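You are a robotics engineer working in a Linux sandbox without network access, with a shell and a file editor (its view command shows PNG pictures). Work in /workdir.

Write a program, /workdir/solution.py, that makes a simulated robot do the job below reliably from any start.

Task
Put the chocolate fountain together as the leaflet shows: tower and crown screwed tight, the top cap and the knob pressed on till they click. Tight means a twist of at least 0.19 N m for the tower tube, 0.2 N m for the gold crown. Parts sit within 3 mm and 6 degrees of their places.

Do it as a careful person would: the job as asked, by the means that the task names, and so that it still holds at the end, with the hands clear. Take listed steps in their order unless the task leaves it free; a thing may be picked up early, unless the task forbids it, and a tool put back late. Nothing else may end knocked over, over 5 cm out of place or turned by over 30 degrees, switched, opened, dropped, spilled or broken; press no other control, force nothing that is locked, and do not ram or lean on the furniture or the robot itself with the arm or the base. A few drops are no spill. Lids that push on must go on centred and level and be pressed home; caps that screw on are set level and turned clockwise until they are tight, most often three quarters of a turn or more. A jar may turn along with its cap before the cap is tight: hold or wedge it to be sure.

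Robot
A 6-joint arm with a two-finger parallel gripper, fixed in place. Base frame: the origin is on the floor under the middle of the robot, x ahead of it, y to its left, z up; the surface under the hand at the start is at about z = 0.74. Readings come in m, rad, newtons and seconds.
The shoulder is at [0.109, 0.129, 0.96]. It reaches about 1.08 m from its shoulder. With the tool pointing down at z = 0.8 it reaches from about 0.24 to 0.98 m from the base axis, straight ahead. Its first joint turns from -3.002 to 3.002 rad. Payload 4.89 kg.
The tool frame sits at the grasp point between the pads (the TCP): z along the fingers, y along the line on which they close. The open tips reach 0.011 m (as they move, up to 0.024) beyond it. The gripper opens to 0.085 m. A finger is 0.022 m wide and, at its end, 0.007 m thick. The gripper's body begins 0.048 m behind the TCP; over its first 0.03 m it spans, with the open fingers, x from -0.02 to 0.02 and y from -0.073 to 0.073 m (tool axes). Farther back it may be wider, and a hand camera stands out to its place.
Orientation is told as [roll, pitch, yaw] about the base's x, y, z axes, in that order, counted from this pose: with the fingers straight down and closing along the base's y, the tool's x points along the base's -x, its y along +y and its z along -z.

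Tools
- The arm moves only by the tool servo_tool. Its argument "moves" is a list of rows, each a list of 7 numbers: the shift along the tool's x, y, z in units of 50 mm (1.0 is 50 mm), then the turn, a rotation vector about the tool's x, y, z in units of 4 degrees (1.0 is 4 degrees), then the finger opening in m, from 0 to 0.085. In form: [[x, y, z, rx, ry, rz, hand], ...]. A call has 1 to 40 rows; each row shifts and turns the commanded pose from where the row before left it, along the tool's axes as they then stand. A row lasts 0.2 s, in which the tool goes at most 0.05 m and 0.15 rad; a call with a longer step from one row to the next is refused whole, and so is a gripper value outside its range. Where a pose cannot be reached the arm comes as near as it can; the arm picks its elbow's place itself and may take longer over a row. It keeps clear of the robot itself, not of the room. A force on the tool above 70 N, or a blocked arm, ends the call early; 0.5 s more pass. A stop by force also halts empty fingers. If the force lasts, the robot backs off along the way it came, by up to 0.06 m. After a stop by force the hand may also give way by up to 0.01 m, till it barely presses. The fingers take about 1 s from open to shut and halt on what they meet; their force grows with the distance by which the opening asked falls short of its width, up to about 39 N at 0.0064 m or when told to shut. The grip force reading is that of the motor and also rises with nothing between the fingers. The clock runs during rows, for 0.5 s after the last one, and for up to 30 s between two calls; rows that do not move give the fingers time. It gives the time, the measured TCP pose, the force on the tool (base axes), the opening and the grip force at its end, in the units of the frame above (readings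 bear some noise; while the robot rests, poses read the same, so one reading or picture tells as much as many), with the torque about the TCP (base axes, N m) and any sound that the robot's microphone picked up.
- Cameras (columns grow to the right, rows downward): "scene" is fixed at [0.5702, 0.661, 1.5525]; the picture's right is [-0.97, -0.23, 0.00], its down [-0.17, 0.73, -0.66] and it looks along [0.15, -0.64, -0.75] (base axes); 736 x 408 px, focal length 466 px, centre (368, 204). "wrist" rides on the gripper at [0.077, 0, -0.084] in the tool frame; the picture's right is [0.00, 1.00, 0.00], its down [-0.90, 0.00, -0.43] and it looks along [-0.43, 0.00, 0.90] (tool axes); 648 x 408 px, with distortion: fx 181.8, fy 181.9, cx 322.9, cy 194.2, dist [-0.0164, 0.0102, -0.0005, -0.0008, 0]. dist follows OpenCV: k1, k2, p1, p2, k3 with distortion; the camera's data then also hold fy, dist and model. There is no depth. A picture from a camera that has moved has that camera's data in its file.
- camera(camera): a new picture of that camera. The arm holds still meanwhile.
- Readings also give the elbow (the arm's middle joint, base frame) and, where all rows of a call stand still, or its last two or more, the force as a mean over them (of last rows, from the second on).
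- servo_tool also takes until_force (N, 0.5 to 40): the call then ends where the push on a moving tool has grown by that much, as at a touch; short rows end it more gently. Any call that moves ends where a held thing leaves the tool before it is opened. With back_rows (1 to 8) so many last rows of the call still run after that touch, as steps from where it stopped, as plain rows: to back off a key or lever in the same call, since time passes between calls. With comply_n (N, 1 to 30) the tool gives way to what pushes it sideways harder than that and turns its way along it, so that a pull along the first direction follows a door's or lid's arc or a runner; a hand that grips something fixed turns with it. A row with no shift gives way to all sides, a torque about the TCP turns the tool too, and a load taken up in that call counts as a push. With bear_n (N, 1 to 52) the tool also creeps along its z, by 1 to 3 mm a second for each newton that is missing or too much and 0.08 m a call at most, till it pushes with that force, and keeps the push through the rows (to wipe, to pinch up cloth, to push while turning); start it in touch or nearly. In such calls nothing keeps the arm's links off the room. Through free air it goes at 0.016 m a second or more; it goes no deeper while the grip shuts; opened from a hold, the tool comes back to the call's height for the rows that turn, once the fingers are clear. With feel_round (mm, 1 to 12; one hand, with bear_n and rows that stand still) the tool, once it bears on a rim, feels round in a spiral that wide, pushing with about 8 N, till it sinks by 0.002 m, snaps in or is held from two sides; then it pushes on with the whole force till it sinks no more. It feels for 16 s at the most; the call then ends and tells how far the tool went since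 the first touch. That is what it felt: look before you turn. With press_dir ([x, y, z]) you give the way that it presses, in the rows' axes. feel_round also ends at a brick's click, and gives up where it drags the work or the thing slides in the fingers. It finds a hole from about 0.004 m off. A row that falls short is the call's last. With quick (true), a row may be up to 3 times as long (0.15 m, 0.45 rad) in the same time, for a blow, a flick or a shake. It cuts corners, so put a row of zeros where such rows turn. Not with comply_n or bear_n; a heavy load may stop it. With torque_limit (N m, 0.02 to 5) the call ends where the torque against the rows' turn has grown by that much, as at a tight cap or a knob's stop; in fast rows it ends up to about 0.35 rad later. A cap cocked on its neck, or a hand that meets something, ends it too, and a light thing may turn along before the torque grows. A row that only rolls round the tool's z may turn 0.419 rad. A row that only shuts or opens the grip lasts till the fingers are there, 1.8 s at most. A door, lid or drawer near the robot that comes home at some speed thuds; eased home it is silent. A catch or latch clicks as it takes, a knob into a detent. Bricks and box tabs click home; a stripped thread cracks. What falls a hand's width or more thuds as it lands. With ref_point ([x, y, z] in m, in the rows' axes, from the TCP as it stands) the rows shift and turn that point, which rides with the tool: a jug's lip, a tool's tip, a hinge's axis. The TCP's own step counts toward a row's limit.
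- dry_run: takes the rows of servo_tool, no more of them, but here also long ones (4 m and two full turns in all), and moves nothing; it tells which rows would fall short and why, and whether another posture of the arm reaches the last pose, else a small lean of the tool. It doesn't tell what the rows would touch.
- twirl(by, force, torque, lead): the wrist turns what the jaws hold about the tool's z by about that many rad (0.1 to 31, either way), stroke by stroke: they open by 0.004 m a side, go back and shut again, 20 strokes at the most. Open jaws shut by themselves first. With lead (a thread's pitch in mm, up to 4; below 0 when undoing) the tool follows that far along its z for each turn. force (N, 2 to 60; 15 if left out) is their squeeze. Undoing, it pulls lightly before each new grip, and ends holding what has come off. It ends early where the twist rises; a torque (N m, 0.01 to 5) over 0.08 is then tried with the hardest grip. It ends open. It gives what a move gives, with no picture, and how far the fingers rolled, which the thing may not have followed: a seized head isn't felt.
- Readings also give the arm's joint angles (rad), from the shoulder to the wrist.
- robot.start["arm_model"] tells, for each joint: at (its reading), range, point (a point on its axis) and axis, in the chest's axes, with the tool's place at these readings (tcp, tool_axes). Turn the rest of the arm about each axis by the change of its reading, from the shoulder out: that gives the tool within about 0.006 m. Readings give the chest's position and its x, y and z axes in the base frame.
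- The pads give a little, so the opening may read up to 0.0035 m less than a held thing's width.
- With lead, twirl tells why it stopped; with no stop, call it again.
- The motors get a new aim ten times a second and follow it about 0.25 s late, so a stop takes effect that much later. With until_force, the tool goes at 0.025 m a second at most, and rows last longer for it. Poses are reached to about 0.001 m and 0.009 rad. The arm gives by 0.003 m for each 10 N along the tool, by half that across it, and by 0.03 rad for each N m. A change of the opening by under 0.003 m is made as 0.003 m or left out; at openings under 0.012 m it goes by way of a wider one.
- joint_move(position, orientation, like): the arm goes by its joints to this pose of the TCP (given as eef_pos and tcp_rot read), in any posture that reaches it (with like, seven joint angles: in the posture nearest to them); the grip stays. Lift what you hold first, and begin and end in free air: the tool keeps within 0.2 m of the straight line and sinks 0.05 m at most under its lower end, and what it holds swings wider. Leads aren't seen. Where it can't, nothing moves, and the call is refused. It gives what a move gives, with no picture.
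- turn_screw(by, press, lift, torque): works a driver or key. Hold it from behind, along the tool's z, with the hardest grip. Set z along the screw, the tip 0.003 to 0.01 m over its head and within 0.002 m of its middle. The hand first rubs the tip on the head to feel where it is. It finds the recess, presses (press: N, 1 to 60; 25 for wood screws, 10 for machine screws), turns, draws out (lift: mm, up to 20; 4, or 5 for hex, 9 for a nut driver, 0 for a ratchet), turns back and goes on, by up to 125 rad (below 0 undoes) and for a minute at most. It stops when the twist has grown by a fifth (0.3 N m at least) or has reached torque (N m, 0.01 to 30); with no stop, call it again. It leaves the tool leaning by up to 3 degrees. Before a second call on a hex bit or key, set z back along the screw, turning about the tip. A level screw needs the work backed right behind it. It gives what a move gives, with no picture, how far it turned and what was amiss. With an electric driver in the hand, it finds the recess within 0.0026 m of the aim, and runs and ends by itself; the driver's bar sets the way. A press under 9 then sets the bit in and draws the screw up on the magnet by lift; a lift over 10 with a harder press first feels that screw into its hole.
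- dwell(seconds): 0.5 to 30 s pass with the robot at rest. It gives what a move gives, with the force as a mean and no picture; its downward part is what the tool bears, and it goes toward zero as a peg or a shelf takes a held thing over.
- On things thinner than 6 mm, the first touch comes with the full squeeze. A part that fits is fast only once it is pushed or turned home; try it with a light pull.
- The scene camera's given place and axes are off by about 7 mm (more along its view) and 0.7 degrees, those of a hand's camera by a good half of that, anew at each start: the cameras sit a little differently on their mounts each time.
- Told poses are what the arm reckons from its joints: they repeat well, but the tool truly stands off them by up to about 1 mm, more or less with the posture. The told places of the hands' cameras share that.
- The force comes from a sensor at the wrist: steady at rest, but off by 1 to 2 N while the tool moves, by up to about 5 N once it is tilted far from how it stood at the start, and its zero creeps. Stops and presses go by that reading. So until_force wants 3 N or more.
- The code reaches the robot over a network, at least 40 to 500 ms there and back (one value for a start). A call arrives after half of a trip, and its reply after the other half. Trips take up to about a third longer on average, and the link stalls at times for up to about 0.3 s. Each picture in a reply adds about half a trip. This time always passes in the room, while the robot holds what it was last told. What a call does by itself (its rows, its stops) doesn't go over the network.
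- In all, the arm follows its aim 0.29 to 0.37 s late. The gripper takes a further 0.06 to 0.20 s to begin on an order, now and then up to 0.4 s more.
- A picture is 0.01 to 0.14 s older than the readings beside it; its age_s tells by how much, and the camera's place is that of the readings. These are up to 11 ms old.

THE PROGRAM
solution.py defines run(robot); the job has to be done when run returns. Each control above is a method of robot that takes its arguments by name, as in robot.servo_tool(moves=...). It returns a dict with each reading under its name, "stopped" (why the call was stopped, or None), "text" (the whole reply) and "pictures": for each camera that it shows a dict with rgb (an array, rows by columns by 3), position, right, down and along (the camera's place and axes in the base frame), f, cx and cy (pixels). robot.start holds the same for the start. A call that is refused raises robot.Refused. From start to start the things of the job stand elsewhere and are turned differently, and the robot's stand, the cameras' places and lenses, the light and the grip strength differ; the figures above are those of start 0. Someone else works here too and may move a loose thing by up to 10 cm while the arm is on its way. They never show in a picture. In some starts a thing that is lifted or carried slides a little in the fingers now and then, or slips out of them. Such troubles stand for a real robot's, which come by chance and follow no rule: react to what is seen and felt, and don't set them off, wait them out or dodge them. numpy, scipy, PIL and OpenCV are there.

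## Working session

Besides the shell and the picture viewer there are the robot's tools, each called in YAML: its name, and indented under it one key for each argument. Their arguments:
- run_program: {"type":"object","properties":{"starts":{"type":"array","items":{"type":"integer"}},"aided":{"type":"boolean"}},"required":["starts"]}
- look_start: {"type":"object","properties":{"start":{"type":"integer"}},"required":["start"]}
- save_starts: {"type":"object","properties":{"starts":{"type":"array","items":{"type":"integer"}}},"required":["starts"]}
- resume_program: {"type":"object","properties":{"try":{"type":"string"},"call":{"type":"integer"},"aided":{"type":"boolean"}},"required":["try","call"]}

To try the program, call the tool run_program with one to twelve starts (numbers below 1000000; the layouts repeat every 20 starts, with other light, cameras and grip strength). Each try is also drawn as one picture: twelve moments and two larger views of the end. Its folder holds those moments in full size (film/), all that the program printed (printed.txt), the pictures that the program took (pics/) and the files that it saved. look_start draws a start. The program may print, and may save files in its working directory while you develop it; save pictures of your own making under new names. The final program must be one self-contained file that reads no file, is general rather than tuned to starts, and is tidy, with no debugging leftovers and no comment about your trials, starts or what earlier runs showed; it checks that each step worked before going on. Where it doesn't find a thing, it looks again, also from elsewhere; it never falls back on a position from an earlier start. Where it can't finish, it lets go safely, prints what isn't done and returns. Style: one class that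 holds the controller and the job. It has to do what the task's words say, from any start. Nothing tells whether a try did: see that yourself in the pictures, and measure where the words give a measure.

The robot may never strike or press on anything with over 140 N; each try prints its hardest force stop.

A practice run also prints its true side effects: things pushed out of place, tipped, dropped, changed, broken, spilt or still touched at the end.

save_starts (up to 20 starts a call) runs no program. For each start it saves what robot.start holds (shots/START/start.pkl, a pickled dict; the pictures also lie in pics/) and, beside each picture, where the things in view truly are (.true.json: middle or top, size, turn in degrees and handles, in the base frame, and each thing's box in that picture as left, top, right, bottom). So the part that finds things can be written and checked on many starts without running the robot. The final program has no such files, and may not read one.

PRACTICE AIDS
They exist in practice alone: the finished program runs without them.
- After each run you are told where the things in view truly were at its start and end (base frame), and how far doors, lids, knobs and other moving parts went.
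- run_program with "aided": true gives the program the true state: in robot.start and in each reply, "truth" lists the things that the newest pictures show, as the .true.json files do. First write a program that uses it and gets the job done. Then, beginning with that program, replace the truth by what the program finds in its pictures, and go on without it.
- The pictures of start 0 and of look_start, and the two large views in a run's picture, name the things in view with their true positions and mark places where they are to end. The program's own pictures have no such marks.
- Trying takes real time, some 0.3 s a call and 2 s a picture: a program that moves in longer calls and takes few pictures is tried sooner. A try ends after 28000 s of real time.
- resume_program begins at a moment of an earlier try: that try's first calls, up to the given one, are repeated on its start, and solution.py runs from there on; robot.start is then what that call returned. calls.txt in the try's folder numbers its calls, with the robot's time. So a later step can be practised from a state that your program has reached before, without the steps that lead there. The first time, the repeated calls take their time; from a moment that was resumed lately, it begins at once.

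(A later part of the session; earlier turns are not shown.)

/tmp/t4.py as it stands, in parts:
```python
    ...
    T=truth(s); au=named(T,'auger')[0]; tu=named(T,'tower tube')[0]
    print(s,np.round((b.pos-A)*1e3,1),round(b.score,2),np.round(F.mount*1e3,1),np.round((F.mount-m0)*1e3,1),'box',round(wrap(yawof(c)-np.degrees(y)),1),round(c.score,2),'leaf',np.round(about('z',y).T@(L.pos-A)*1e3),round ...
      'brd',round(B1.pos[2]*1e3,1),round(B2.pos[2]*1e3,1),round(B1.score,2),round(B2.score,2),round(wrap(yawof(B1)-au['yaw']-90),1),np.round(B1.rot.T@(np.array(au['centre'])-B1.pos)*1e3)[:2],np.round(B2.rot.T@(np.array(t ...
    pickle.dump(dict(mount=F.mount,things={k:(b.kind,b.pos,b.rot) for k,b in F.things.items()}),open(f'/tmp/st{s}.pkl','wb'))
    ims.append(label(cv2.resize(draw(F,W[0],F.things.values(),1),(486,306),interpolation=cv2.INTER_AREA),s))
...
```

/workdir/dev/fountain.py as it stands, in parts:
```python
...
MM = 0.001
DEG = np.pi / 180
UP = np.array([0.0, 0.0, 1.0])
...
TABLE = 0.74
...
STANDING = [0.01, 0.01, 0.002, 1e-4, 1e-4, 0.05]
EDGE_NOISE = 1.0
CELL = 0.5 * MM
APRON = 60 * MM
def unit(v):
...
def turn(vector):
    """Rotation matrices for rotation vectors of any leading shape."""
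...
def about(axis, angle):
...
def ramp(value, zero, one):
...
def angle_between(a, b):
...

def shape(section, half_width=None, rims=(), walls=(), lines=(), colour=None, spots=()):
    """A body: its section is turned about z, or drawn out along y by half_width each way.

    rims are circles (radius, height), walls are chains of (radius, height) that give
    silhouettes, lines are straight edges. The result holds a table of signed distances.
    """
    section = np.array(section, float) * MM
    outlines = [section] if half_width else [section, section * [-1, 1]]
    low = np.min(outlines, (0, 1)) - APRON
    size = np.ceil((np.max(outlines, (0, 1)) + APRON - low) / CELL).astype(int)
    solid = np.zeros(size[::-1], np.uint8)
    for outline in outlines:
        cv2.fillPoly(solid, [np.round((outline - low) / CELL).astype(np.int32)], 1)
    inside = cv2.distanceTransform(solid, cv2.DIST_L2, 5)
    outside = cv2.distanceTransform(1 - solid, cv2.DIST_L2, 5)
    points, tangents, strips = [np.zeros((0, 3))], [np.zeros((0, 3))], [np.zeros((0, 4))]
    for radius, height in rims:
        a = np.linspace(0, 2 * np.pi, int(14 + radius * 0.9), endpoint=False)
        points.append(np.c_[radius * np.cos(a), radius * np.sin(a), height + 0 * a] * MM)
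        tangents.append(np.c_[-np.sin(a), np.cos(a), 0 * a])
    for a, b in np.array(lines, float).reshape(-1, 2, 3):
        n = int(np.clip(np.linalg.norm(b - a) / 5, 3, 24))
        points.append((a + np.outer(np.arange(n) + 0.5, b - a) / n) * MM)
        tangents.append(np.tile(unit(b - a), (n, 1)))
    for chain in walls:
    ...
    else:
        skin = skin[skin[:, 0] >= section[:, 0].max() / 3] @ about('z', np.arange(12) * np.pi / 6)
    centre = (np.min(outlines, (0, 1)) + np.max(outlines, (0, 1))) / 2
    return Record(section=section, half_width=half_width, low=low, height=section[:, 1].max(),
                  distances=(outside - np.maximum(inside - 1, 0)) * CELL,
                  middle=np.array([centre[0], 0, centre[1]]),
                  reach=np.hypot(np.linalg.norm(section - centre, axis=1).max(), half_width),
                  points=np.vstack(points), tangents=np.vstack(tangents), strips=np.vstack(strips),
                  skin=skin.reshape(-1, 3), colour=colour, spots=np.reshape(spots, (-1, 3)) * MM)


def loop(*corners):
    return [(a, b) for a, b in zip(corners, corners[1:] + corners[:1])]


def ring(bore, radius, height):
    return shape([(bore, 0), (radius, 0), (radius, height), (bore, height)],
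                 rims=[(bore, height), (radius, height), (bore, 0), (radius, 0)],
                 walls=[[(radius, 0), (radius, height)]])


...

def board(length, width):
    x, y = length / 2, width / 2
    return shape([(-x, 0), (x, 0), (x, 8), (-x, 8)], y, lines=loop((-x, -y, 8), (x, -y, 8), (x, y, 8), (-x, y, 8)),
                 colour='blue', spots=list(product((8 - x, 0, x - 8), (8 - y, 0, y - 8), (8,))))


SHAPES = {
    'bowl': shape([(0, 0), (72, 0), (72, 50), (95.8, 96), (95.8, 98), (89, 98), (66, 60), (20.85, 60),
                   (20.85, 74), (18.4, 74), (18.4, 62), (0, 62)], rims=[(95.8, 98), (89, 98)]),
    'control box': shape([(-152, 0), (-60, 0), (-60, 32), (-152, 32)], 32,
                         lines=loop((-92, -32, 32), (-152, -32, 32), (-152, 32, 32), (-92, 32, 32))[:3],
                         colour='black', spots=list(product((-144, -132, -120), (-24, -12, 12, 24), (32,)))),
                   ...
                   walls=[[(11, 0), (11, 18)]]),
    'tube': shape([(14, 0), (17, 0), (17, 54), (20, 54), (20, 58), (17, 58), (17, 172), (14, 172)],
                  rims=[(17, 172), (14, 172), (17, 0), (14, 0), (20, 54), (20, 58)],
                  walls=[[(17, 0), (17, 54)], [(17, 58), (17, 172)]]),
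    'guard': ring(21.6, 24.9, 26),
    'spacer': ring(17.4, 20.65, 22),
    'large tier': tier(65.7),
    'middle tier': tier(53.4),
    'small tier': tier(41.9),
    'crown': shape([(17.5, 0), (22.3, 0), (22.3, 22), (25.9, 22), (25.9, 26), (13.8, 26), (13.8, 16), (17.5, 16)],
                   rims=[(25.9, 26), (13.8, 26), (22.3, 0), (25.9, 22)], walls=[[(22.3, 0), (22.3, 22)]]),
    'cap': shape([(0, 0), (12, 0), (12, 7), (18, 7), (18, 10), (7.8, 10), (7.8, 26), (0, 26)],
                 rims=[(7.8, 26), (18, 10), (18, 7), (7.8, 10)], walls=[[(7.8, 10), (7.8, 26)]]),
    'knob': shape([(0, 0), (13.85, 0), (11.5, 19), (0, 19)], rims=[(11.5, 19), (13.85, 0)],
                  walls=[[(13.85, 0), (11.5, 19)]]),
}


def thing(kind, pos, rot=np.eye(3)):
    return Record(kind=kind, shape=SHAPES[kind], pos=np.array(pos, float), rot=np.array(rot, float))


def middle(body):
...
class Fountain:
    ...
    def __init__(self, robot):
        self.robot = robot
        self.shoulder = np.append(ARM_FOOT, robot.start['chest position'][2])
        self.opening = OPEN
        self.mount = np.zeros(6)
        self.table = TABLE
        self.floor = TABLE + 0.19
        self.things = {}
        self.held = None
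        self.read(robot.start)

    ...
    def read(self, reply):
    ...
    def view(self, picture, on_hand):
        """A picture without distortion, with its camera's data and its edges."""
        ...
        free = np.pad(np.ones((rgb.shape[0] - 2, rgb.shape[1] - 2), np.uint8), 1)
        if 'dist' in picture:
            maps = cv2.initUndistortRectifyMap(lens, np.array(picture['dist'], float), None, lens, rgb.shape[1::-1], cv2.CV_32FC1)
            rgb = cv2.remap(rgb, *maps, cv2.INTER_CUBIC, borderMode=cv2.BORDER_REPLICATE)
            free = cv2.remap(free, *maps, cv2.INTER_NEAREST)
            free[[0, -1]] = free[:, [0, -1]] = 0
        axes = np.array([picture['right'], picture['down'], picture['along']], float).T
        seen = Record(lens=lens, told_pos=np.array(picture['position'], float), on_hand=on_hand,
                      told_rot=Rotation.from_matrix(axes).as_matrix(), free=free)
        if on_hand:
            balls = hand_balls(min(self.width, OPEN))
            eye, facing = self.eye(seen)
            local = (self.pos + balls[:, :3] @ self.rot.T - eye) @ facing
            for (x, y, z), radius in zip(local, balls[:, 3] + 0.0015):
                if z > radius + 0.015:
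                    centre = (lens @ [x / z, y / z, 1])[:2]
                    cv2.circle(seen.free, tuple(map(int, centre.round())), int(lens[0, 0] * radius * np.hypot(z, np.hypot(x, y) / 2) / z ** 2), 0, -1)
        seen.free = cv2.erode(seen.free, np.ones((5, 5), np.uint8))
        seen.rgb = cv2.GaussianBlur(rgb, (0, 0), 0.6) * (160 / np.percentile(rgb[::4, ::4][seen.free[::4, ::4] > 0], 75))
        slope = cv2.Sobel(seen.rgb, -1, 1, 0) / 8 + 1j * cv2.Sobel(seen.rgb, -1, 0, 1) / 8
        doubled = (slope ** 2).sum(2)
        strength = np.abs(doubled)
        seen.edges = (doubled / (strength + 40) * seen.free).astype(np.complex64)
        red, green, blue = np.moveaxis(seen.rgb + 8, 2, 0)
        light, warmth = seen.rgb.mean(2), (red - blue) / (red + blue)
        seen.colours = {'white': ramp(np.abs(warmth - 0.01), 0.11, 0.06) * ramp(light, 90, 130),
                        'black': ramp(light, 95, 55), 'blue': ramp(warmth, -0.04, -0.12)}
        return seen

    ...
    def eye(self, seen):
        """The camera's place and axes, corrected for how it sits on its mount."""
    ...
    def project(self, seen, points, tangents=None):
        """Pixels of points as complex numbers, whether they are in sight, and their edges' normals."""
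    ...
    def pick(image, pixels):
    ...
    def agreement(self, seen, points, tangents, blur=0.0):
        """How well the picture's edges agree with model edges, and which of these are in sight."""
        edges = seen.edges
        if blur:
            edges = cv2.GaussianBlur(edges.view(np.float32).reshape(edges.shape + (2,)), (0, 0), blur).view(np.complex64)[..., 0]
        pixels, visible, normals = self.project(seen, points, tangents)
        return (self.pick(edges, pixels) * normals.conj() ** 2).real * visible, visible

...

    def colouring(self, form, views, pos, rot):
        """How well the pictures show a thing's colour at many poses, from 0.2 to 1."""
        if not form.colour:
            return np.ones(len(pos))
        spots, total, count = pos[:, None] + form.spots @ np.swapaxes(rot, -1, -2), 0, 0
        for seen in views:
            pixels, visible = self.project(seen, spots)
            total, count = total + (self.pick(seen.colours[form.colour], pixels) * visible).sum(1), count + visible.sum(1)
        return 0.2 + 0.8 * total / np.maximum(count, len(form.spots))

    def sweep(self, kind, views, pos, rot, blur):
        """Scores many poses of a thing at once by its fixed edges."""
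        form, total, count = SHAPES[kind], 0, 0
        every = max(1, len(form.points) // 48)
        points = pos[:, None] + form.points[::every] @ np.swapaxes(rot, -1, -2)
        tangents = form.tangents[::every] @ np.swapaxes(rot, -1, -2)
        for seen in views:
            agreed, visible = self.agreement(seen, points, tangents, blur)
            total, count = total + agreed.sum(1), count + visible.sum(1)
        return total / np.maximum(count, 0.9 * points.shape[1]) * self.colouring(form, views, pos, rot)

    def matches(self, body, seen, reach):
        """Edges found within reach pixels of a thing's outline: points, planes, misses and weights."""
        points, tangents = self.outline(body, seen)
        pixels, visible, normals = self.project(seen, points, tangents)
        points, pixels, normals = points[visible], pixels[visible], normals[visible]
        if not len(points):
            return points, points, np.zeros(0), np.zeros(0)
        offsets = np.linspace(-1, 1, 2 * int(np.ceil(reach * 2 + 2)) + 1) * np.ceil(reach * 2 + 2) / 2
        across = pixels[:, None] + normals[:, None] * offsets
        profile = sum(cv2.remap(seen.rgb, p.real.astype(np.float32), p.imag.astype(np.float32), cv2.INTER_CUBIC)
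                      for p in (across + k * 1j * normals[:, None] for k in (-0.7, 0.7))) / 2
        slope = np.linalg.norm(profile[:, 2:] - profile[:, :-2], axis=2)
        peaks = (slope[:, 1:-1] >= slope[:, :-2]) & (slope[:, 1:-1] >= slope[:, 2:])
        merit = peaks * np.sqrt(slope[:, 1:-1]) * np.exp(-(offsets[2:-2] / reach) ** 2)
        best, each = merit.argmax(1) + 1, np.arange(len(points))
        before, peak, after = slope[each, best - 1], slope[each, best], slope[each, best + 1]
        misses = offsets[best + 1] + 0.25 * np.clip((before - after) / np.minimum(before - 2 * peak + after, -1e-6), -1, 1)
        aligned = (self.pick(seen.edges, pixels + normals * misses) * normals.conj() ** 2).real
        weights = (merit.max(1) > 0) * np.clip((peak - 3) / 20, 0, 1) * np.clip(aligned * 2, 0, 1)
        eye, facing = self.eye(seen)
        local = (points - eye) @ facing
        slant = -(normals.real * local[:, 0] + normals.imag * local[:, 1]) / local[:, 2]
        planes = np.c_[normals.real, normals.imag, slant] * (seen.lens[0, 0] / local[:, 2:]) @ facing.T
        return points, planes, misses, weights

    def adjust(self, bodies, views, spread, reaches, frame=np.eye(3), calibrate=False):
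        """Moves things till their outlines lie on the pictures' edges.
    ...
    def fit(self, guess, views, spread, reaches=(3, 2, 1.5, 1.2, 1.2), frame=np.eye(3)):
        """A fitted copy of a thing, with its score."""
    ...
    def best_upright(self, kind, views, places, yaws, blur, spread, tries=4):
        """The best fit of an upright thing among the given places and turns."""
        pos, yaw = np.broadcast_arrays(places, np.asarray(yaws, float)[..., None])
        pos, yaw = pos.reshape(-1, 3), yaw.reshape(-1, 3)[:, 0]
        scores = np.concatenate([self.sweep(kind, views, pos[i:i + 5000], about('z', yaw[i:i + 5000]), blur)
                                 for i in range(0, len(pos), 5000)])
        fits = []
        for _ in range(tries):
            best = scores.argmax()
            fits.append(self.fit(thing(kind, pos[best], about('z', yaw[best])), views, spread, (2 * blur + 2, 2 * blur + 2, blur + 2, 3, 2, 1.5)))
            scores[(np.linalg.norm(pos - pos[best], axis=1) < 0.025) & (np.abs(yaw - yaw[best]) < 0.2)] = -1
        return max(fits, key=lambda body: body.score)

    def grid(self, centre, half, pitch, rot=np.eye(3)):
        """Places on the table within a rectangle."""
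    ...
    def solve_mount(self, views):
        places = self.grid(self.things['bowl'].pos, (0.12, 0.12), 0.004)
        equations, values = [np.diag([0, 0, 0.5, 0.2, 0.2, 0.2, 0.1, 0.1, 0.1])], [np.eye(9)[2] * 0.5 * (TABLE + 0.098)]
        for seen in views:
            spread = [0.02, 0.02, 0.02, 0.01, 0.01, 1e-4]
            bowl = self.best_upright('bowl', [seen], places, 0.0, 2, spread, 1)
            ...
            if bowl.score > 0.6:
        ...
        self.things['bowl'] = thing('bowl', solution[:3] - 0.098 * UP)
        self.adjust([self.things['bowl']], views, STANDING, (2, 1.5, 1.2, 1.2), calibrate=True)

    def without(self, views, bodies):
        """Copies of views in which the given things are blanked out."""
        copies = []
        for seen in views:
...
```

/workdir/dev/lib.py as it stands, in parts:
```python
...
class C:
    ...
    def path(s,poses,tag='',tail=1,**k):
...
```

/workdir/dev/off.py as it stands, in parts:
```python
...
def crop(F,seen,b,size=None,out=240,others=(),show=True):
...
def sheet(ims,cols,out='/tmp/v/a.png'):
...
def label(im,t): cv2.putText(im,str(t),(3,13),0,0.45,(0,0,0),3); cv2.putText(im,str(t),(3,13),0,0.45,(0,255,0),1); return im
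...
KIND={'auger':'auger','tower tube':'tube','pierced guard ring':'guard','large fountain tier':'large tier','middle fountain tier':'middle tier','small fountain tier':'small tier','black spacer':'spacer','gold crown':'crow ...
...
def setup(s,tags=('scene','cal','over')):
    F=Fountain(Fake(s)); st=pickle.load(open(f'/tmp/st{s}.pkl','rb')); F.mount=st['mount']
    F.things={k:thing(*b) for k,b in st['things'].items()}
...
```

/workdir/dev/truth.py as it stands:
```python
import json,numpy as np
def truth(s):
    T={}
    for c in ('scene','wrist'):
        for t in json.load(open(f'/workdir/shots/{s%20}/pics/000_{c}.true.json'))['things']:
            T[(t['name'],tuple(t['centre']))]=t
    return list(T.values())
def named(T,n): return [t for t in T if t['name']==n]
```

```bash
cd /workdir; cat > /tmp/t6.py <<'E'
import sys; sys.path.insert(0,'/workdir/dev')
from off import *
rows=[]
for s in (0,2,4,9,10,14,15,19):
    F,V=setup(s,('close',)); ims={}
    for v in V:
        w=v.tag.split(); k=' '.join(w[1:-2]); xy=np.array(w[-2:],float)
        t=[t for t in truth(s) if KIND.get(t['name'])==k and np.allclose(t['centre'][:2],xy,atol=1e-3)][0]
        b=thing(k,[*xy,t['centre'][2]-SHAPES[k].height/2])
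        ims.setdefault(k,[]).append(label(crop(F,v,b,out=170,show=False),f"{s} {t['tilt']}"))
    rows+=[ims[k][i] for k,i in (('tube',0),('tube',1),('guard',0),('large tier',1),('small tier',0),('spacer',0),('crown',0),('crown',1),('cap',0),('cap',1),('knob',0))]
sheet(rows,11)
E
python /tmp/t6.py
```

```text
(no output)
```

View /tmp/v/a.png

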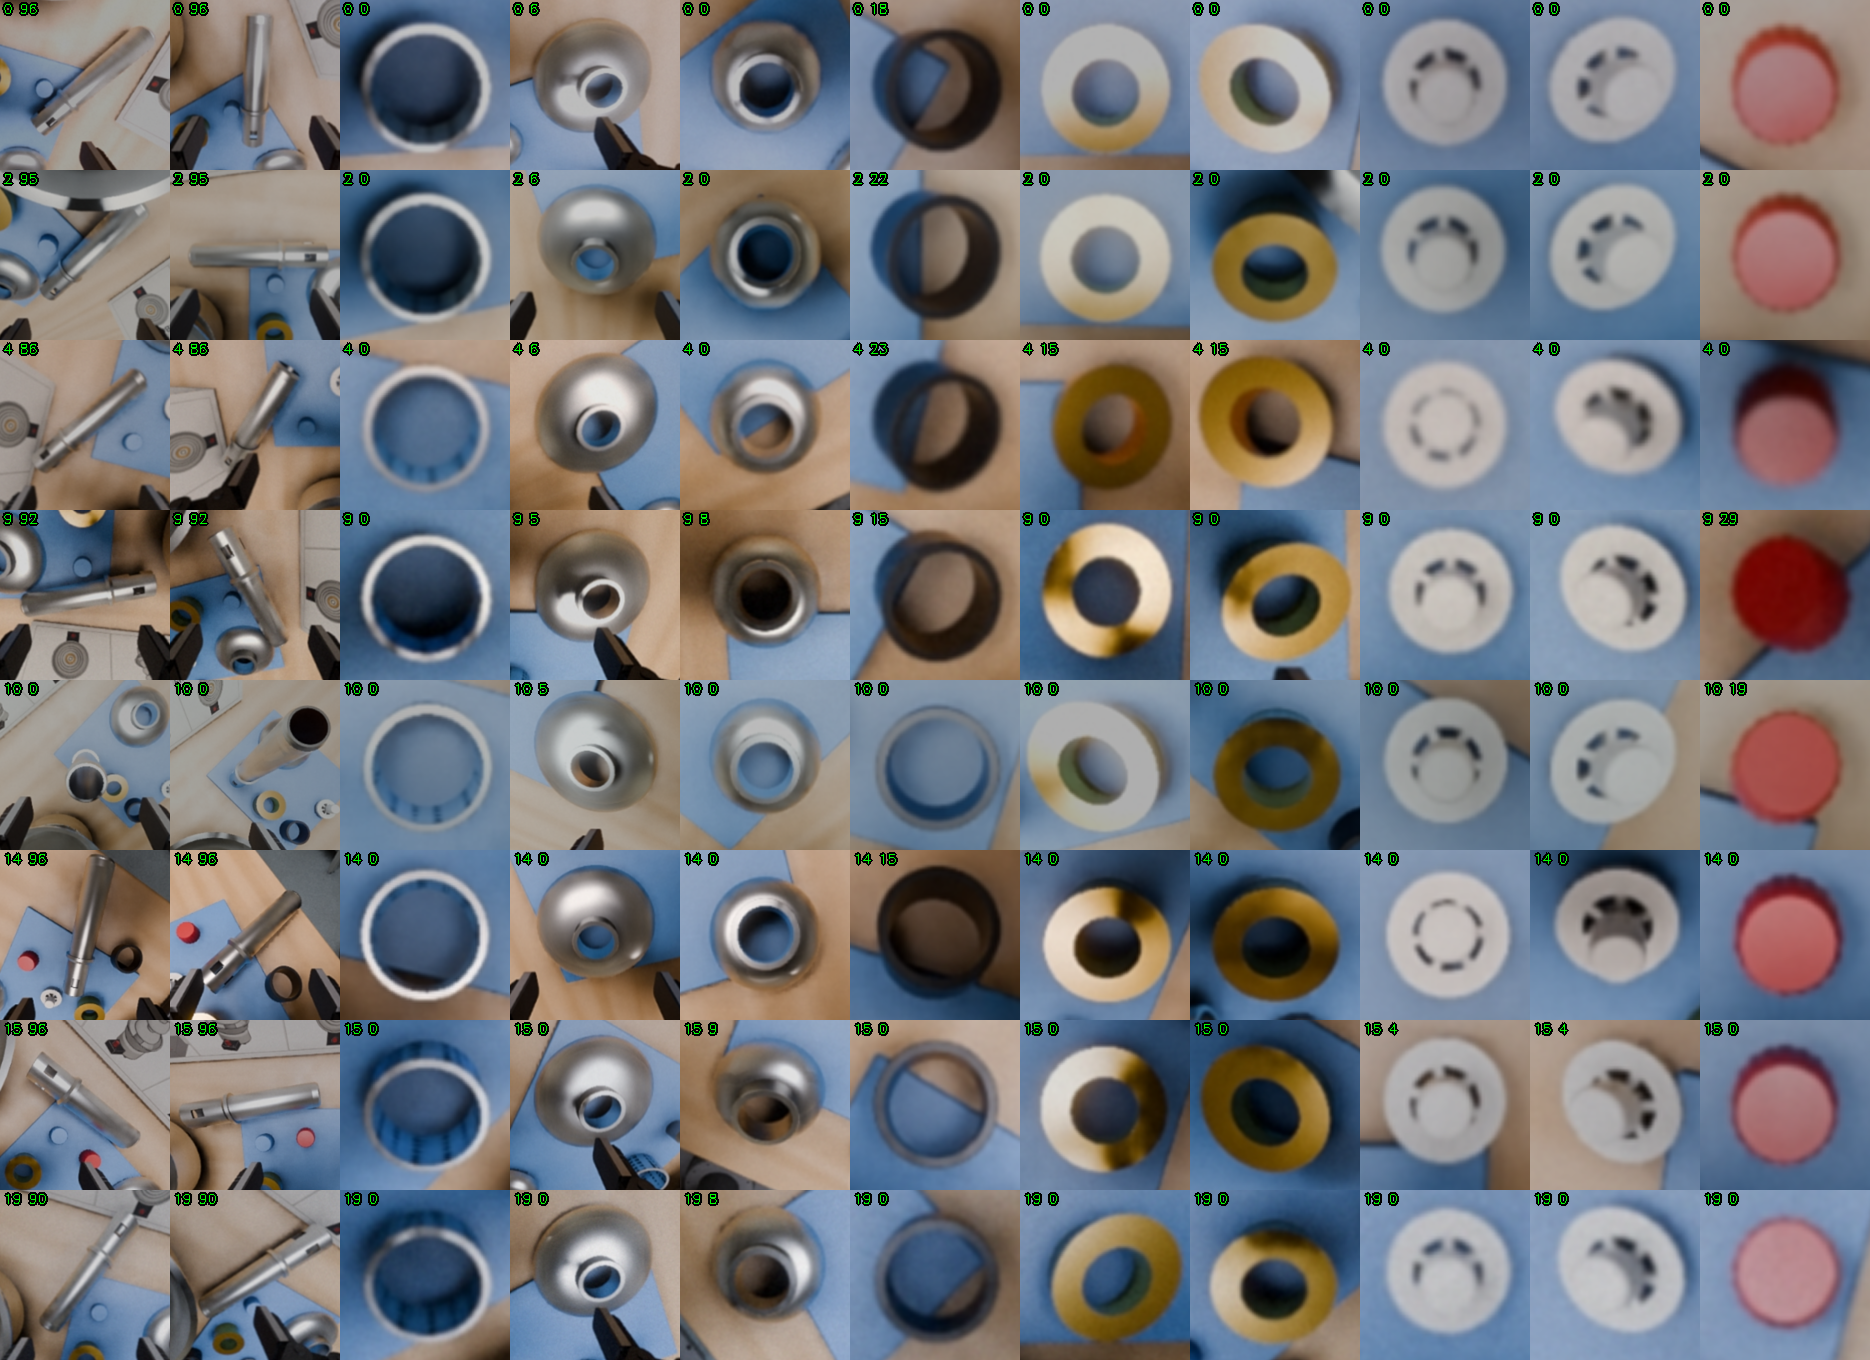

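```bash
cd /workdir; python - <<'E'
s=open('dev/fountain.py').read()
def rep(a,b,n=1):
    global s
    assert s.count(a)>=1,a
    s=s.replace(a,b)
rep("""        red, green, blue = np.moveaxis(seen.rgb + 8, 2, 0)
        light, warmth = seen.rgb.mean(2), (red - blue) / (red + blue)
        seen.colours = {'white': ramp(np.abs(warmth - 0.01), 0.11, 0.06) * ramp(light, 90, 130),
                        'black': ramp(light, 95, 55), 'blue': ramp(warmth, -0.04, -0.12)}
""","")
rep("told_rot=Rotation.from_matrix(axes).as_matrix(), free=free)","told_rot=Rotation.from_matrix(axes).as_matrix(), free=free, blurred={})")
rep("(self.pick(seen.colours[form.colour], pixels) * visible)","(self.tint(seen, pixels, form.colour) * visible)")
rep("""    def colouring(self""",'''    def tint(self, seen, pixels, colour):
        """How much the pixels have of a colour, from 0 to 1."""
        red, green, blue = np.moveaxis(self.pick(seen.rgb, pixels) * (self.balance if seen.on_hand else 1) + 8, -1, 0)
        light, warmth, yellow = (red + green + blue) / 3 - 8, (red - blue) / (red + blue), (green - blue) / (green + blue)
        if colour == 'red':
            return ramp((red - green) / (red + green) - np.maximum(yellow, 0), 0.06, 0.15)
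        if colour == 'gold':
            return ramp(yellow, 0.15, 0.3)
        if colour == 'blue':
            return ramp(warmth, -0.04, -0.12)
        if colour == 'black':
            return ramp(light, 110, 60)
        grey = ramp(np.abs(warmth - 0.01), 0.11, 0.05)
        return grey * ramp(light, 90, 130) if colour == 'white' else grey

    def colouring(self''')
rep("        self.table = TABLE\n","        self.balance = np.ones(3)\n        self.table = TABLE\n")
rep("""        edges = seen.edges
        if blur:
            edges = cv2.GaussianBlur(edges.view(np.float32).reshape(edges.shape + (2,)), (0, 0), blur).view(np.complex64)[..., 0]
""","""        if blur and blur not in seen.blurred:
            parts = np.dstack([seen.edges.real, seen.edges.imag])
            seen.blurred[blur] = cv2.GaussianBlur(parts, (0, 0), blur).view(np.complex64)[..., 0]
        edges = seen.blurred.get(blur, seen.edges)
""")
i=s.index("    def sweep("); j=s.index("    def matches(")
s=s[:i]+'''    def sweep(self, kind, views, pos, rot, blur):
        """Scores many poses of a thing at once, by its plainest edges and its colour."""
        if len(pos) > 4000:
            return np.concatenate([self.sweep(kind, views, pos[i:i + 4000], rot[i:i + 4000], blur) for i in range(0, len(pos), 4000)])
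        form, total, count = SHAPES[kind], 0, 0
        chosen = np.linspace(0, form.plain - 1, min(form.plain, 48 if len(form.strips) < 20 else 24)).astype(int)
        points = pos[:, None] + form.points[chosen] @ np.swapaxes(rot, -1, -2)
        tangents = form.tangents[chosen] @ np.swapaxes(rot, -1, -2)
        radii, heights = form.strips[form.strips[:, 3] > 0.95][1::3, :2].T[..., None]
        for seen in views:
            axis = rot[:, None, :, 2]
            side = unit(np.cross(axis, self.eye(seen)[0] - pos[:, None]))
            walls = np.hstack([pos[:, None] + heights * axis + way * radii * side for way in (-1, 1)])
            agreed, visible = self.agreement(seen, np.hstack([points, walls]), np.hstack([tangents, axis + 0 * walls]), blur)
            total, count = total + agreed.sum(1), count + visible.sum(1)
        return total / np.maximum(count, 0.9 * agreed.shape[1] * min(len(views), 2)) * self.colouring(form, views, pos, rot)

'''+s[j:]
rep("""        scores = np.concatenate([self.sweep(kind, views, pos[i:i + 5000], about('z', yaw[i:i + 5000]), blur)
                                 for i in range(0, len(pos), 5000)])
""","        scores = self.sweep(kind, views, pos, about('z', yaw), blur)\n")
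rep("def shape(section, half_width=None, rims=(), walls=(), lines=(), colour=None, spots=()):","def shape(section, half_width=None, rims=(), faint=(), walls=(), lines=(), colour=None, spots=()):")
rep("    for radius, height in rims:","    for radius, height in (*rims, *faint):")
rep("skin=skin.reshape(-1, 3),","plain=sum(map(len, points[:len(points) - len(faint)])), skin=skin.reshape(-1, 3),")
rep("def loop(*corners):",'''def around(radius, height, count=10):
    return [(radius * np.cos(a), radius * np.sin(a), height) for a in np.arange(count) * 2 * np.pi / count]


def loop(*corners):''')
i=s.index("def ring("); j=s.index("def board(")
s=s[:i]+'''def ring(bore, radius, height, colour):
    return shape([(bore, 0), (radius, 0), (radius, height), (bore, height)],
                 rims=[(bore, height), (radius, height)], faint=[(bore, 0), (radius, 0)],
                 walls=[[(radius, 0), (radius, height)]], colour=colour, spots=around((bore + radius) / 2, height * 0.7))


def tier(radius):
    dome = [(21.7 + (radius - 21.7) * r, h) for r, h in ((1, 0), (0.9, 7), (0.7, 13), (0.4, 17.5), (0, 19.5))]
    return shape(dome + [(21.7, 34), (17.3, 34), (17.3, 14), (radius - 15, 8), (radius - 3, 0)],
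                 rims=[(17.3, 34), (21.7, 34), (radius, 0)], faint=[(21.7, 19.5), (17.3, 14)],
                 walls=[dome + [(21.7, 34)]], colour='grey', spots=around(*dome[3]))


'''+s[j:]
i=s.index("    'tube': shape("); j=s.index("def thing(")
s=s[:i]+'''    'tube': shape([(14, 0), (17, 0), (17, 54), (20, 54), (20, 58), (17, 58), (17, 172), (14, 172)],
                  rims=[(17, 172), (20, 54), (20, 58), (17, 0)], faint=[(14, 172), (14, 0)],
                  walls=[[(17, 0), (17, 54)], [(17, 58), (17, 172)]],
                  colour='grey', spots=[(0, 0, h) for h in range(6, 172, 16)]),
    'guard': ring(21.6, 24.9, 26, None),
    'spacer': ring(17.4, 20.65, 22, 'black'),
    'large tier': tier(65.7),
    'middle tier': tier(53.4),
    'small tier': tier(41.9),
    'crown': shape([(17.5, 0), (22.3, 0), (22.3, 22), (25.9, 22), (25.9, 26), (13.8, 26), (13.8, 16), (17.5, 16)],
                   rims=[(25.9, 26), (13.8, 26)], faint=[(22.3, 0), (13.8, 16)], walls=[[(22.3, 0), (22.3, 22)]],
                   colour='gold', spots=around(20, 24)),
    'cap': shape([(0, 0), (12, 0), (12, 7), (18, 7), (18, 10), (7.8, 10), (7.8, 26), (0, 26)],
                 rims=[(18, 10)], faint=[(7.8, 26), (7.8, 10)], walls=[[(7.8, 10), (7.8, 26)]],
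                 colour='white', spots=around(14.5, 10) + around(3, 26, 3)),
    'knob': shape([(0, 0), (13.85, 0), (11.5, 19), (0, 19)], rims=[(11.5, 19), (13.85, 0)],
                  walls=[[(13.85, 0), (11.5, 19)]], colour='red', spots=around(8, 12)),
}


'''+s[j:]
rep("""        self.adjust([self.things['bowl']], views, STANDING, (2, 1.5, 1.2, 1.2), calibrate=True)
""","""        self.adjust([self.things['bowl']], views, STANDING, (2, 1.5, 1.2, 1.2), calibrate=True)
        basin = self.things['bowl'].pos + np.array(around(78, 80, 24)) * MM
        steel = np.median(np.vstack([self.pick(seen.rgb, self.project(seen, basin)[0]) for seen in views]), 0)
        self.balance = steel.mean() / steel * [1.02, 1, 0.98]
""")
s+='''
    # ------------------------------------------------------------------ finding the parts

    def nearest(self, views, point, count):
        """The views that show a point largest."""
        views = [seen for seen in views if self.project(seen, point[None])[1][0]]
        return sorted(views, key=lambda seen: np.linalg.norm(self.eye(seen)[0] - point) / seen.lens[0, 0])[:count]

    def busy(self, views, places, share):
        """The given share of the places round which the pictures have the most edges."""
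        total = count = 0
        for seen in views:
            pixels, visible = self.project(seen, places + 0.025 * UP)
            blur = 0.012 * seen.lens[0, 0] / (self.eye(seen)[0][2] - self.table)
            total = total + self.pick(cv2.GaussianBlur(np.abs(seen.edges), (0, 0), blur), pixels) * visible
            count = count + visible
        return places[np.argsort(-total / (count + 0.5))[:int(share * len(places))]]

    def refine(self, guess, views, lean):
        """A thing's best pose near a guess, leaning from it by up to lean."""
        form, views = guess.shape, self.nearest(views, middle(guess), 6)
        if not views:
            return Record(**vars(guess), score=0.0)
        pivot = np.array([0, 0, form.height / 2 if form.height > 0.1 else form.height * 0.8])
        leans = [(0, 0, 0)] + around(lean / 3, 0, 6) + around(lean * 2 / 3, 0, 10) + around(lean, 0, 12)
        shifts = np.array(list(product((-3, 0, 3), (-3, 0, 3), (-6, -2, 2, 6)))) * MM
        rot = np.tile(guess.rot @ turn(leans), (len(shifts), 1, 1))
        pos = guess.pos + guess.rot @ pivot + np.repeat(shifts, len(leans), 0) - rot @ pivot
        scores = self.sweep(guess.kind, views, pos, rot, 1).reshape(len(shifts), -1)
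        starts = {scores[:, 0].argmax() * len(leans), scores.argmax()}
        return max((self.fit(thing(guess.kind, pos[k], rot[k]), views, LOOSE, (2.5, 2, 1.5, 1.2)) for k in starts),
                   key=lambda body: body.score)

    def candidates(self, kind, views, places, count, lying=False):
        """Fitted poses of a part at the places that look most like it, best first."""
        form = SHAPES[kind]
        turns = about('z', np.arange(0, 360, 6) * DEG) @ about('y', np.pi / 2) if lying else np.eye(3)[None]
        rest = form.section[:, 0].max() + 0.003 if lying else form.height / 2 + 0.006
        centres, rot = np.repeat(places + rest * UP, len(turns), 0), np.tile(turns, (len(places), 1, 1))
        pos = centres - rot @ form.middle
        scores, found = self.sweep(kind, views, pos, rot, 1.5), []
        for _ in range(min(count, len(scores))):
            best = scores.argmax()
            found.append(self.refine(thing(kind, pos[best], rot[best]), views, (8 if form.height > 0.1 else 28) * DEG))
            scores[(np.linalg.norm(centres - centres[best], axis=1) < 0.015) & (rot[:, :, 2] @ rot[best, :, 2] > 0.9)] = -1
        return sorted(found, key=lambda body: -body.score)
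'''
rep("EDGE_NOISE = 1.0\n","LOOSE = [0.01, 0.01, 0.006, 0.2, 0.2, 0.2]\nEDGE_NOISE = 1.0\n")
open('dev/fountain.py','w').write(s)
s=open('/tmp/t4.py').read()
s=s.replace("dict(mount=F.mount,","dict(mount=F.mount,balance=F.balance,").replace("print(s,","print(s,F.balance.round(2),")
open('/tmp/t4.py','w').write(s)
s=open('dev/off.py').read()
s=s.replace("F.mount=st['mount']","F.mount=st['mount']; F.balance=st['balance']")
open('dev/off.py','w').write(s)
E
python /tmp/t4.py | cut -c1-60,120-230 | head -20
cat > /tmp/t7.py <<'E'
import sys; sys.path.insert(0,'/workdir/dev')
from off import *
for s in map(int,sys.argv[1:]):
    F,V=setup(s,('cal','over')); t=time.time(); c=F.things['control box']
    W=F.without(V,[F.things[k] for k in ('bowl','leaflet','control box')])
    P=F.busy(W,F.grid(c.pos+c.rot@[0.01,0,0],(0.26,0.5),0.003,c.rot),0.15); out=''
    for k in ('large tier','middle tier','small tier','guard','spacer','crown','cap','knob'):
        C=F.candidates(k,W,P,4); T=[t for t in truth(s) if KIND.get(t['name'])==k]; good=[];bad=[0]
        for b in C:
            e=[np.linalg.norm(middle(b)-t['centre']) for t in T]; i=np.argmin(e)
            (good if e[i]<0.012 else bad).append((b.score,e[i],np.degrees(angle_between(b.rot[:,2],UP))-T[i]['tilt']) if e[i]<0.012 else b.score)
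        out+=' | %s '%k[:3]+','.join('%.2f %.0f %+.0f'%(g[0],g[1]*1e3,g[2]) for g in good[:len(T)])+' /%.2f'%max(bad)
    print(s,out,round(time.time()-t),flush=True)
E
(python /tmp/t7.py 0 1 2 3 4 5 6 7 8 9 > /tmp/o1 & python /tmp/t7.py 10 11 12 13 14 15 16 17 18 19 > /tmp/o2; wait); cat /tmp/o1 /tmp/o2
```

```text
0 [0.99 1.01 1.  ] [-0.5 -0.   1.1] 0.71 [-2.3  2.1 -6.7  5.leaf [187.  19.   4.] 0.7 brd 739.8 739.7 0.51 0.44 -0.4 [ 60. -75.]  1.0 2.4
1 [0.99 1.   1.01] [-0.9  0.1 -0.4] 0.8 [0.3 4.6 2.9 7.4 0.67.   6.   2.] 0.65 brd 738.0 738.4 0.44 0.65 -0.4 [ 60. -75.] [60. 63.] 1.0 1.6
2 [1.03 0.99 0.99] [ 0.1 -0.3  0.5] 0.77 [ 2.  -1.2  8.2  2.eaf [213.  17.   4.] 0.71 brd 739.3 739.5 0.35 0.42 0.0 [ 60. -75.]  0.8 1.6
3 [0.97 0.99 1.04] [-0.5  0.8 -0.4] 0.78 [-3.   0.4  9.1  1.eaf [161. -35.   2.] 0.59 brd 738.4 738.1 0.49 0.64 -0.4 [ 60. -75.] [60. 62.] 0.9 1.7
4 [0.97 1.   1.03] [-0.3  0.4 -0.1] 0.79 [-3.4  1.1 -4.7  1.leaf [189. -17.   3.] 0.62 brd 738.5 739.2 0.36 0.4 -0.1 [ 60. -76.]  0.8 1.6
5 [0.96 0.97 1.08] [-0.7 -0.2  0.9] 0.8 [ 5.1  1.3  2.5  0.7eaf [169. -31.   3.] 0.66 brd 739.2 739.5 0.45 0.53 0.1 [ 60. -75.] [61. 63.] 0.8 1.6
6 [0.96 0.99 1.06] [-0.1 -0.5  0.3] 0.78 [-1.  -5.3 -3.6 -5.leaf [183.   5.   2.] 0.74 brd 738.6 738.9 0.52 0.34 0.0 [ 60. -75.]  0.8 1.7
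7 [1.08 0.99 0.94] [0.4 0.2 0.3] 0.76 [-3.6  3.9 -1.1  7.3 -f [182. -44.   3.] 0.68 brd 739.1 738.7 0.39 0.51 0.1 [ 60. -75.]  0.8 1.6
8 [1.05 0.99 0.96] [-0.3  0.8  0. ] 0.8 [ 4.4  3.5 -4.8 -2.2eaf [185. -27.   2.] 0.62 brd 738.9 738.6 0.48 0.69 -0.0 [ 60. -76.]  0.8 1.7
9 [0.97 1.   1.03] [-0.6  0.6 -0.1] 0.79 [ 1.2  3.4  1.6  2.leaf [158. -46.  -1.] 0.56 brd 738.4 739.0 0.55 0.51 0.1 [ 61. -75.]  0.8 1.8
10 [1.01 0.99 1.  ] [-0.7 -0.5  0.6] 0.76 [-1.   0.3  2.4  4 leaf [ 227. -101.    2.] 0.64 brd 738.9 739.0 0.45 0.46 -0.3 [ 60. -75.] [60. 63.] 0.9 1.8
11 [0.99 1.01 1.  ] [0.1 0.8 0. ] 0.84 [-2.2 -2.5  5.1 -6.8 af [219. -16.   3.] 0.56 brd 738.7 738.5 0.49 0.64 -0.3 [ 60. -75.]  0.9 1.8
12 [0.98 1.01 1.01] [-0.  -0.8  0.2] 0.82 [ 2.3  0.7 -2.6  1leaf [213.  46.   3.] 0.73 brd 738.8 738.9 0.62 0.68 -0.4 [ 59. -75.] [59. 63.] 0.9 1.8
13 [0.95 1.01 1.04] [-2.  -0.8  0.7] 0.81 [ 5.4 -4.  -4.2  2 leaf [173. -27.   3.] 0.66 brd 739.0 739.9 0.47 0.4 -0.0 [ 61. -74.] [60. 64.] 0.9 1.7
14 [0.96 1.01 1.03] [-0.   0.8 -0.2] 0.81 [ 0.  -2.3 -2.  -4leaf [152. -21.   2.] 0.65 brd 738.6 738.0 0.57 0.49 0.4 [ 60. -75.]  0.8 1.7
15 [0.99 1.01 1.  ] [ 0.1 -0.6 -0.4] 0.76 [ 0.2 -1.2 -1.   2 leaf [ 149. -137.    1.] 0.57 brd 737.5 737.9 0.61 0.52 -0.3 [ 59. -76.]  0.8 1.7
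16 [0.96 1.01 1.03] [-0.1  0.8  0.1] 0.79 [-1.1 -0.2 -2.4 -2leaf [201.   3.   3.] 0.72 brd 739.0 738.2 0.69 0.53 0.0 [ 60. -76.]  0.8 1.7
17 [1. 1. 1.] [ 0.7  0.3 -0.7] 0.77 [ 0.1  4.9  0.8 -0.4  4.201.  35.   3.] 0.63 brd 738.0 737.9 0.65 0.41 -0.3 [ 60. -76.]  0.9 1.7
18 [0.97 1.   1.04] [-0.1 -0.1  0.3] 0.78 [-1.6 -2.1 -2.8 -6 leaf [195.   6.   2.] 0.65 brd 738.9 738.7 0.71 0.5 0.2 [ 60. -76.]  0.9 1.8
19 [1.05 1.01 0.95] [0.2 0.5 0.2] 0.77 [ 0.4 -0.9 -1.  -2.6 af [175. -58.   4.] 0.63 brd 739.1 738.7 0.39 0.45 0.1 [ 59. -76.]  0.8 1.8
0  | lar 0.53 2 -0 /0.34 | mid 0.60 1 +0 /0.44 | sma 0.56 1 +0 /0.48 | gua 0.74 1 +1 /0.67 | spa 0.82 1 +1,0.74 1 -1 /0.39 | cro 0.34 0 +0 /0.11 | cap 0.43 0 +2 /0.18 | kno 0.80 2 +3 /0.15 6
1  | lar 0.47 1 -0 /0.40 | mid 0.65 1 +1 /0.38 | sma 0.37 1 +0 /0.50 | gua 0.72 1 +1 /0.65 | spa 0.78 1 -0,0.74 1 +1 /0.47 | cro 0.61 1 +0 /0.27 | cap 0.52 1 +0 /0.20 | kno 0.82 1 +2 /0.11 5
2  | lar 0.51 1 -1 /0.47 | mid 0.74 1 +0 /0.44 | sma 0.56 0 +1 /0.66 | gua 0.74 0 +1 /0.57 | spa 0.82 0 -1,0.77 1 +1 /0.36 | cro 0.27 1 +0 /0.10 | cap 0.43 1 +1 /0.20 | kno 0.74 1 +3 /0.14 5
3  | lar 0.59 1 +1 /0.40 | mid 0.66 1 +0 /0.44 | sma 0.52 1 +0 /0.51 | gua 0.75 1 +1 /0.59 | spa 0.74 1 -1,0.67 1 -0 /0.30 | cro 0.55 1 +0 /0.17 | cap 0.52 2 +1 /0.11 | kno 0.52 1 +1 /0.10 5
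4  | lar 0.48 1 -2 /0.33 | mid 0.55 2 -3 /0.34 | sma 0.44 2 +1 /0.47 | gua 0.73 1 +1 /0.66 | spa 0.79 0 +1,0.77 1 -1 /0.44 | cro 0.69 0 +0 /0.10 | cap 0.53 1 +0 /0.19 | kno 0.86 1 +5 /0.12 5
5  | lar 0.61 1 +1 /0.36 | mid 0.65 1 +0 /0.46 | sma 0.45 1 +0 /0.53 | gua 0.81 1 +1 /0.64 | spa 0.82 1 +0,0.80 2 -1 /0.44 | cro 0.58 1 +0 /0.16 | cap 0.54 1 -1 /0.14 | kno 0.89 2 +2 /0.10 5
6  | lar 0.61 1 +0 /0.38 | mid 0.72 1 +0 /0.48 | sma 0.56 1 +0 /0.55 | gua 0.75 1 +1 /0.59 | spa 0.84 1 -1,0.81 0 -0 /0.45 | cro 0.48 1 +0 /0.11 | cap 0.51 1 +1 /0.14 | kno 0.87 1 +3 /0.12 5
7  | lar 0.63 1 +1 /0.50 | mid 0.78 1 +0 /0.46 | sma 0.46 1 -1 /0.61 | gua 0.75 0 +1 /0.64 | spa 0.83 1 +0,0.81 0 -0 /0.46 | cro 0.36 1 +0 /0.10 | cap 0.47 1 +1 /0.16 | kno 0.87 1 +3 /0.10 4
8  | lar 0.61 0 +1 /0.33 | mid 0.69 1 -1 /0.46 | sma 0.48 0 +0 /0.53 | gua 0.80 1 +1 /0.69 | spa 0.82 0 +1,0.76 0 +0 /0.40 | cro 0.26 1 +0 /0.12 | cap 0.46 1 +1 /0.15 | kno 0.86 1 +1 /0.13 4
9  | lar 0.37 2 -1 /0.46 | mid 0.76 0 +1 /0.41 | sma 0.33 3 -1 /0.63 | gua 0.78 1 +1 /0.69 | spa 0.81 1 +0,0.77 2 +0 /0.42 | cro 0.75 1 +0 /0.22 | cap 0.52 1 +1 /0.22 | kno 0.67 1 -18 /0.12 4
10  | lar 0.49 0 -1 /0.32 | mid 0.58 1 +0 /0.40 | sma 0.66 0 +0 /0.42 | gua 0.79 1 +0 /0.63 | spa 0.70 0 +0,0.63 1 +1 /0.31 | cro 0.31 0 +1 /0.11 | cap 0.42 1 +1 /0.22 | kno 0.77 0 -4 /0.12 6
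11  | lar 0.50 1 -1 /0.46 | mid 0.79 1 +1 /0.41 | sma 0.48 1 -0 /0.59 | gua 0.83 1 +1 /0.66 | spa 0.85 1 -0,0.78 1 +0 /0.44 | cro 0.45 1 +1 /0.11 | cap 0.44 2 +1 /0.16 | kno 0.83 1 +2 /0.14 5
12  | lar 0.42 1 -1 /0.33 | mid 0.59 1 +0 /0.33 | sma 0.55 1 +0 /0.47 | gua 0.81 1 +0 /0.61 | spa 0.81 0 -0,0.80 1 +1 /0.46 | cro 0.48 1 -0 /0.10 | cap 0.48 1 +1 /0.20 | kno 0.57 1 +1 /0.12 5
13  | lar 0.52 2 -1 /0.38 | mid 0.61 2 -1 /0.41 | sma 0.36 1 +0 /0.52 | gua 0.79 1 +1 /0.62 | spa 0.85 2 +1,0.81 2 -1 /0.47 | cro 0.44 2 +0 /0.14 | cap 0.49 1 +1 /0.17 | kno 0.84 2 +3 /0.11 5
14  | lar 0.56 1 +0 /0.34 | mid 0.61 2 -1 /0.43 | sma 0.42 0 +1 /0.50 | gua 0.80 0 +1 /0.71 | spa 0.82 1 -0,0.81 1 +0 /0.51 | cro 0.76 1 +1 /0.11 | cap 0.49 1 +0 /0.18 | kno 0.90 1 +1 /0.10 5
15  | lar 0.61 1 +1 /0.36 | mid 0.62 1 -1 /0.45 | sma 0.38 2 +0 /0.50 | gua 0.78 2 +1 /0.67 | spa 0.81 1 +1,0.79 3 +1 /0.40 | cro 0.68 2 +0 /0.34 | cap 0.48 2 +0 /0.17 | kno 0.73 1 +2 /0.12 5
16  | lar 0.61 1 +0 /0.39 | mid 0.64 1 -1 /0.47 | sma 0.40 1 -1 /0.47 | gua 0.77 1 +1 /0.64 | spa 0.85 1 -1,0.85 1 -1 /0.41 | cro 0.53 1 +1 /0.10 | cap 0.44 2 +1 /0.17 | kno 0.84 0 +2 /0.09 5
17  | lar 0.61 1 +0 /0.37 | mid 0.62 1 -1 /0.46 | sma 0.39 2 -0 /0.50 | gua 0.68 1 +1 /0.66 | spa 0.81 1 +1,0.77 1 +1 /0.42 | cro 0.60 2 +0 /0.09 | cap 0.53 2 +0 /0.13 | kno 0.73 1 +1 /0.10 4
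18  | lar 0.64 1 +0 /0.39 | mid 0.62 1 -0 /0.50 | sma 0.55 1 +0 /0.51 | gua 0.80 0 +0 /0.65 | spa 0.83 0 +0,0.82 1 +1 /0.47 | cro 0.40 1 +0 /0.13 | cap 0.47 1 +1 /0.16 | kno 0.85 1 +2 /0.14 4
19  | lar 0.57 1 +1 /0.42 | mid 0.73 0 +0 /0.44 | sma  /0.61 | gua 0.77 1 +1 /0.63 | spa 0.82 1 -1,0.68 1 +1 /0.46 | cro 0.44 1 +1 /0.09 | cap 0.49 1 +1 /0.15 | kno 0.88 1 +3 /0.12 5
```

```bash
cd /workdir; cat >> dev/off.py <<'E'
def closeviews(s,V):
    G={}
    for v in V:
        if v.tag.startswith('close'): G.setdefault(v.tag,[]).append(v)
    for tag,W in G.items():
        w=tag.split(); k=' '.join(w[1:-2]); xy=np.array(w[-2:],float)
        t=[t for t in truth(s) if KIND.get(t['name'])==k and np.allclose(t['centre'][:2],xy,atol=1e-3)][0]
        now=[u for u in W[-1].truth if u['name']==t['name'] and np.allclose(u['centre'],t['centre'],atol=2e-3)]
        if now: yield k,t,W
def rhmap(F,b,views,rs,hs):
    a=np.arange(48)*np.pi/24; R,H=np.meshgrid(rs,hs)
    P=np.stack([R[...,None]*np.cos(a),R[...,None]*np.sin(a),H[...,None]+0*a],-1)*MM@b.rot.T+b.pos; T=np.c_[-np.sin(a),np.cos(a),0*a]@b.rot.T
    out=0
    for v in views:
        px,vis,n=F.project(v,P,T+0*P); px=px.reshape(-1,48); n=n.reshape(-1,48)*0.5
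        g=lambda p:cv2.remap(v.rgb,p.real.astype('f4'),p.imag.astype('f4'),cv2.INTER_CUBIC)
        d=np.linalg.norm(g(px+n)-g(px-n),axis=2); out=out+(np.sqrt(d)*vis.reshape(-1,48)).mean(1).reshape(R.shape)
    return out
E
cat > /tmp/t8.py <<'E'
import sys; sys.path.insert(0,'/workdir/dev')
from off import *
M={}
for s in range(20):
    F,V=setup(s,('close','over'))
    for k,t,W in closeviews(s,V):
        if k in('auger','tube') or t['tilt']>0: continue
        b=F.fit(thing(k,np.array(t['centre'])-SHAPES[k].middle),W,[0.003,0.003,1e-4,1e-4,1e-4,1e-4],(2,1.5,1.2))
        b.pos[2]=round(t['foot_top_z'][0],3)+F.things['bowl'].pos[2]-0.74
        rs=np.arange(0,72 if 'tier' in k else 30,0.25); hs=np.arange(-4,38,0.5)
        O=[v for v in F.nearest([v for v in V if v.tag=='over'],b.pos,8) if angle_between(F.eye(v)[0]-b.pos,UP)>0.5][:2]
        M[k]=M.get(k,0)+rhmap(F,b,W+O,rs,hs)
ims=[]
for k,m in M.items():
    im=cv2.applyColorMap((np.clip((m-m.min())/(m.max()-m.min()),0,1)*255).astype('u1'),cv2.COLORMAP_TURBO)
    im=cv2.resize(im,None,fx=2,fy=4,interpolation=cv2.INTER_CUBIC)
    cv2.polylines(im,[np.round((SHAPES[k].section*1e3+[0.06,4.2])*8).astype('i4')],True,(255,255,255))
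    im=im[::-1].copy(); ims.append((k,label(im,k)))
    from scipy.ndimage import maximum_filter
    pk=np.argwhere((m==maximum_filter(m,(13,7)))&(m>m.min()+0.4*(m.max()-m.min())))
    print(k,[(p[1]*0.25,p[0]*0.5-4,round(m[tuple(p)]/m.max(),2)) for p in pk.tolist()])
a=np.hstack([i for k,i in ims if 'tier' in k]); b=np.hstack([i for k,i in ims if 'tier' not in k]); b=np.pad(b,((0,0),(0,a.shape[1]-b.shape[1]),(0,0)))
cv2.imwrite('/tmp/v/a.png',np.vstack([a,b]))
E
python /tmp/t8.py | sed 's/np.float64//g; s/np.float32//g'
```

```text
knob [(14.0, 0.5, (0.95)), (13.75, 14.5, (0.9)), (11.5, 18.5, (1.0))]
cap [(2.5, -4.0, (0.61)), (7.0, 0.5, (0.69)), (8.5, 2.0, (0.69)), (10.25, 9.0, (0.86)), (18.25, 9.0, (1.0)), (8.25, 13.5, (0.62)), (13.75, 18.0, (0.49)), (7.5, 25.0, (0.66))]
crown [(21.0, -4.0, (0.56)), (24.75, 6.5, (0.56)), (9.75, 14.5, (0.57)), (26.0, 25.5, (0.97)), (14.0, 26.0, (1.0))]
spacer [(19.25, -3.0, (0.89)), (12.25, 9.0, (0.65)), (20.75, 21.5, (1.0)), (17.5, 22.0, (0.89))]
guard [(24.25, -4.0, (0.56)), (25.5, 1.5, (0.56)), (24.0, 21.5, (0.76)), (25.25, 25.5, (0.8)), (21.75, 26.0, (1.0))]
small tier [(11.0, -4.0, (0.56)), (21.0, -4.0, (0.62)), (29.75, -4.0, (0.53)), (42.25, 1.5, (0.72)), (14.0, 2.0, (0.58)), (25.75, 2.0, (0.6)), (40.5, 7.0, (0.7)), (19.0, 11.0, (0.78)), (29.5, 11.0, (0.62)), (35.25, 17.0, (0.62)), (27.0, 20.0, (0.64)), (23.0, 24.0, (0.69)), (29.0, 24.5, (0.64)), (25.25, 27.5, (0.65)), (21.75, 33.5, (0.82)), (17.25, 34.0, (1.0))]
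middle tier [(29.5, -4.0, (0.54)), (54.0, 1.0, (0.66)), (33.75, 3.5, (0.56)), (19.0, 10.5, (0.83)), (12.0, 15.0, (0.51)), (22.75, 24.0, (0.73)), (19.5, 28.5, (0.67)), (21.75, 33.5, (0.72)), (17.25, 34.0, (1.0))]
large tier [(65.75, 1.5, (0.75)), (18.75, 11.5, (0.76)), (22.75, 24.0, (0.66)), (20.25, 28.5, (0.67)), (21.75, 33.5, (0.71)), (17.25, 34.0, (1.0))]
```

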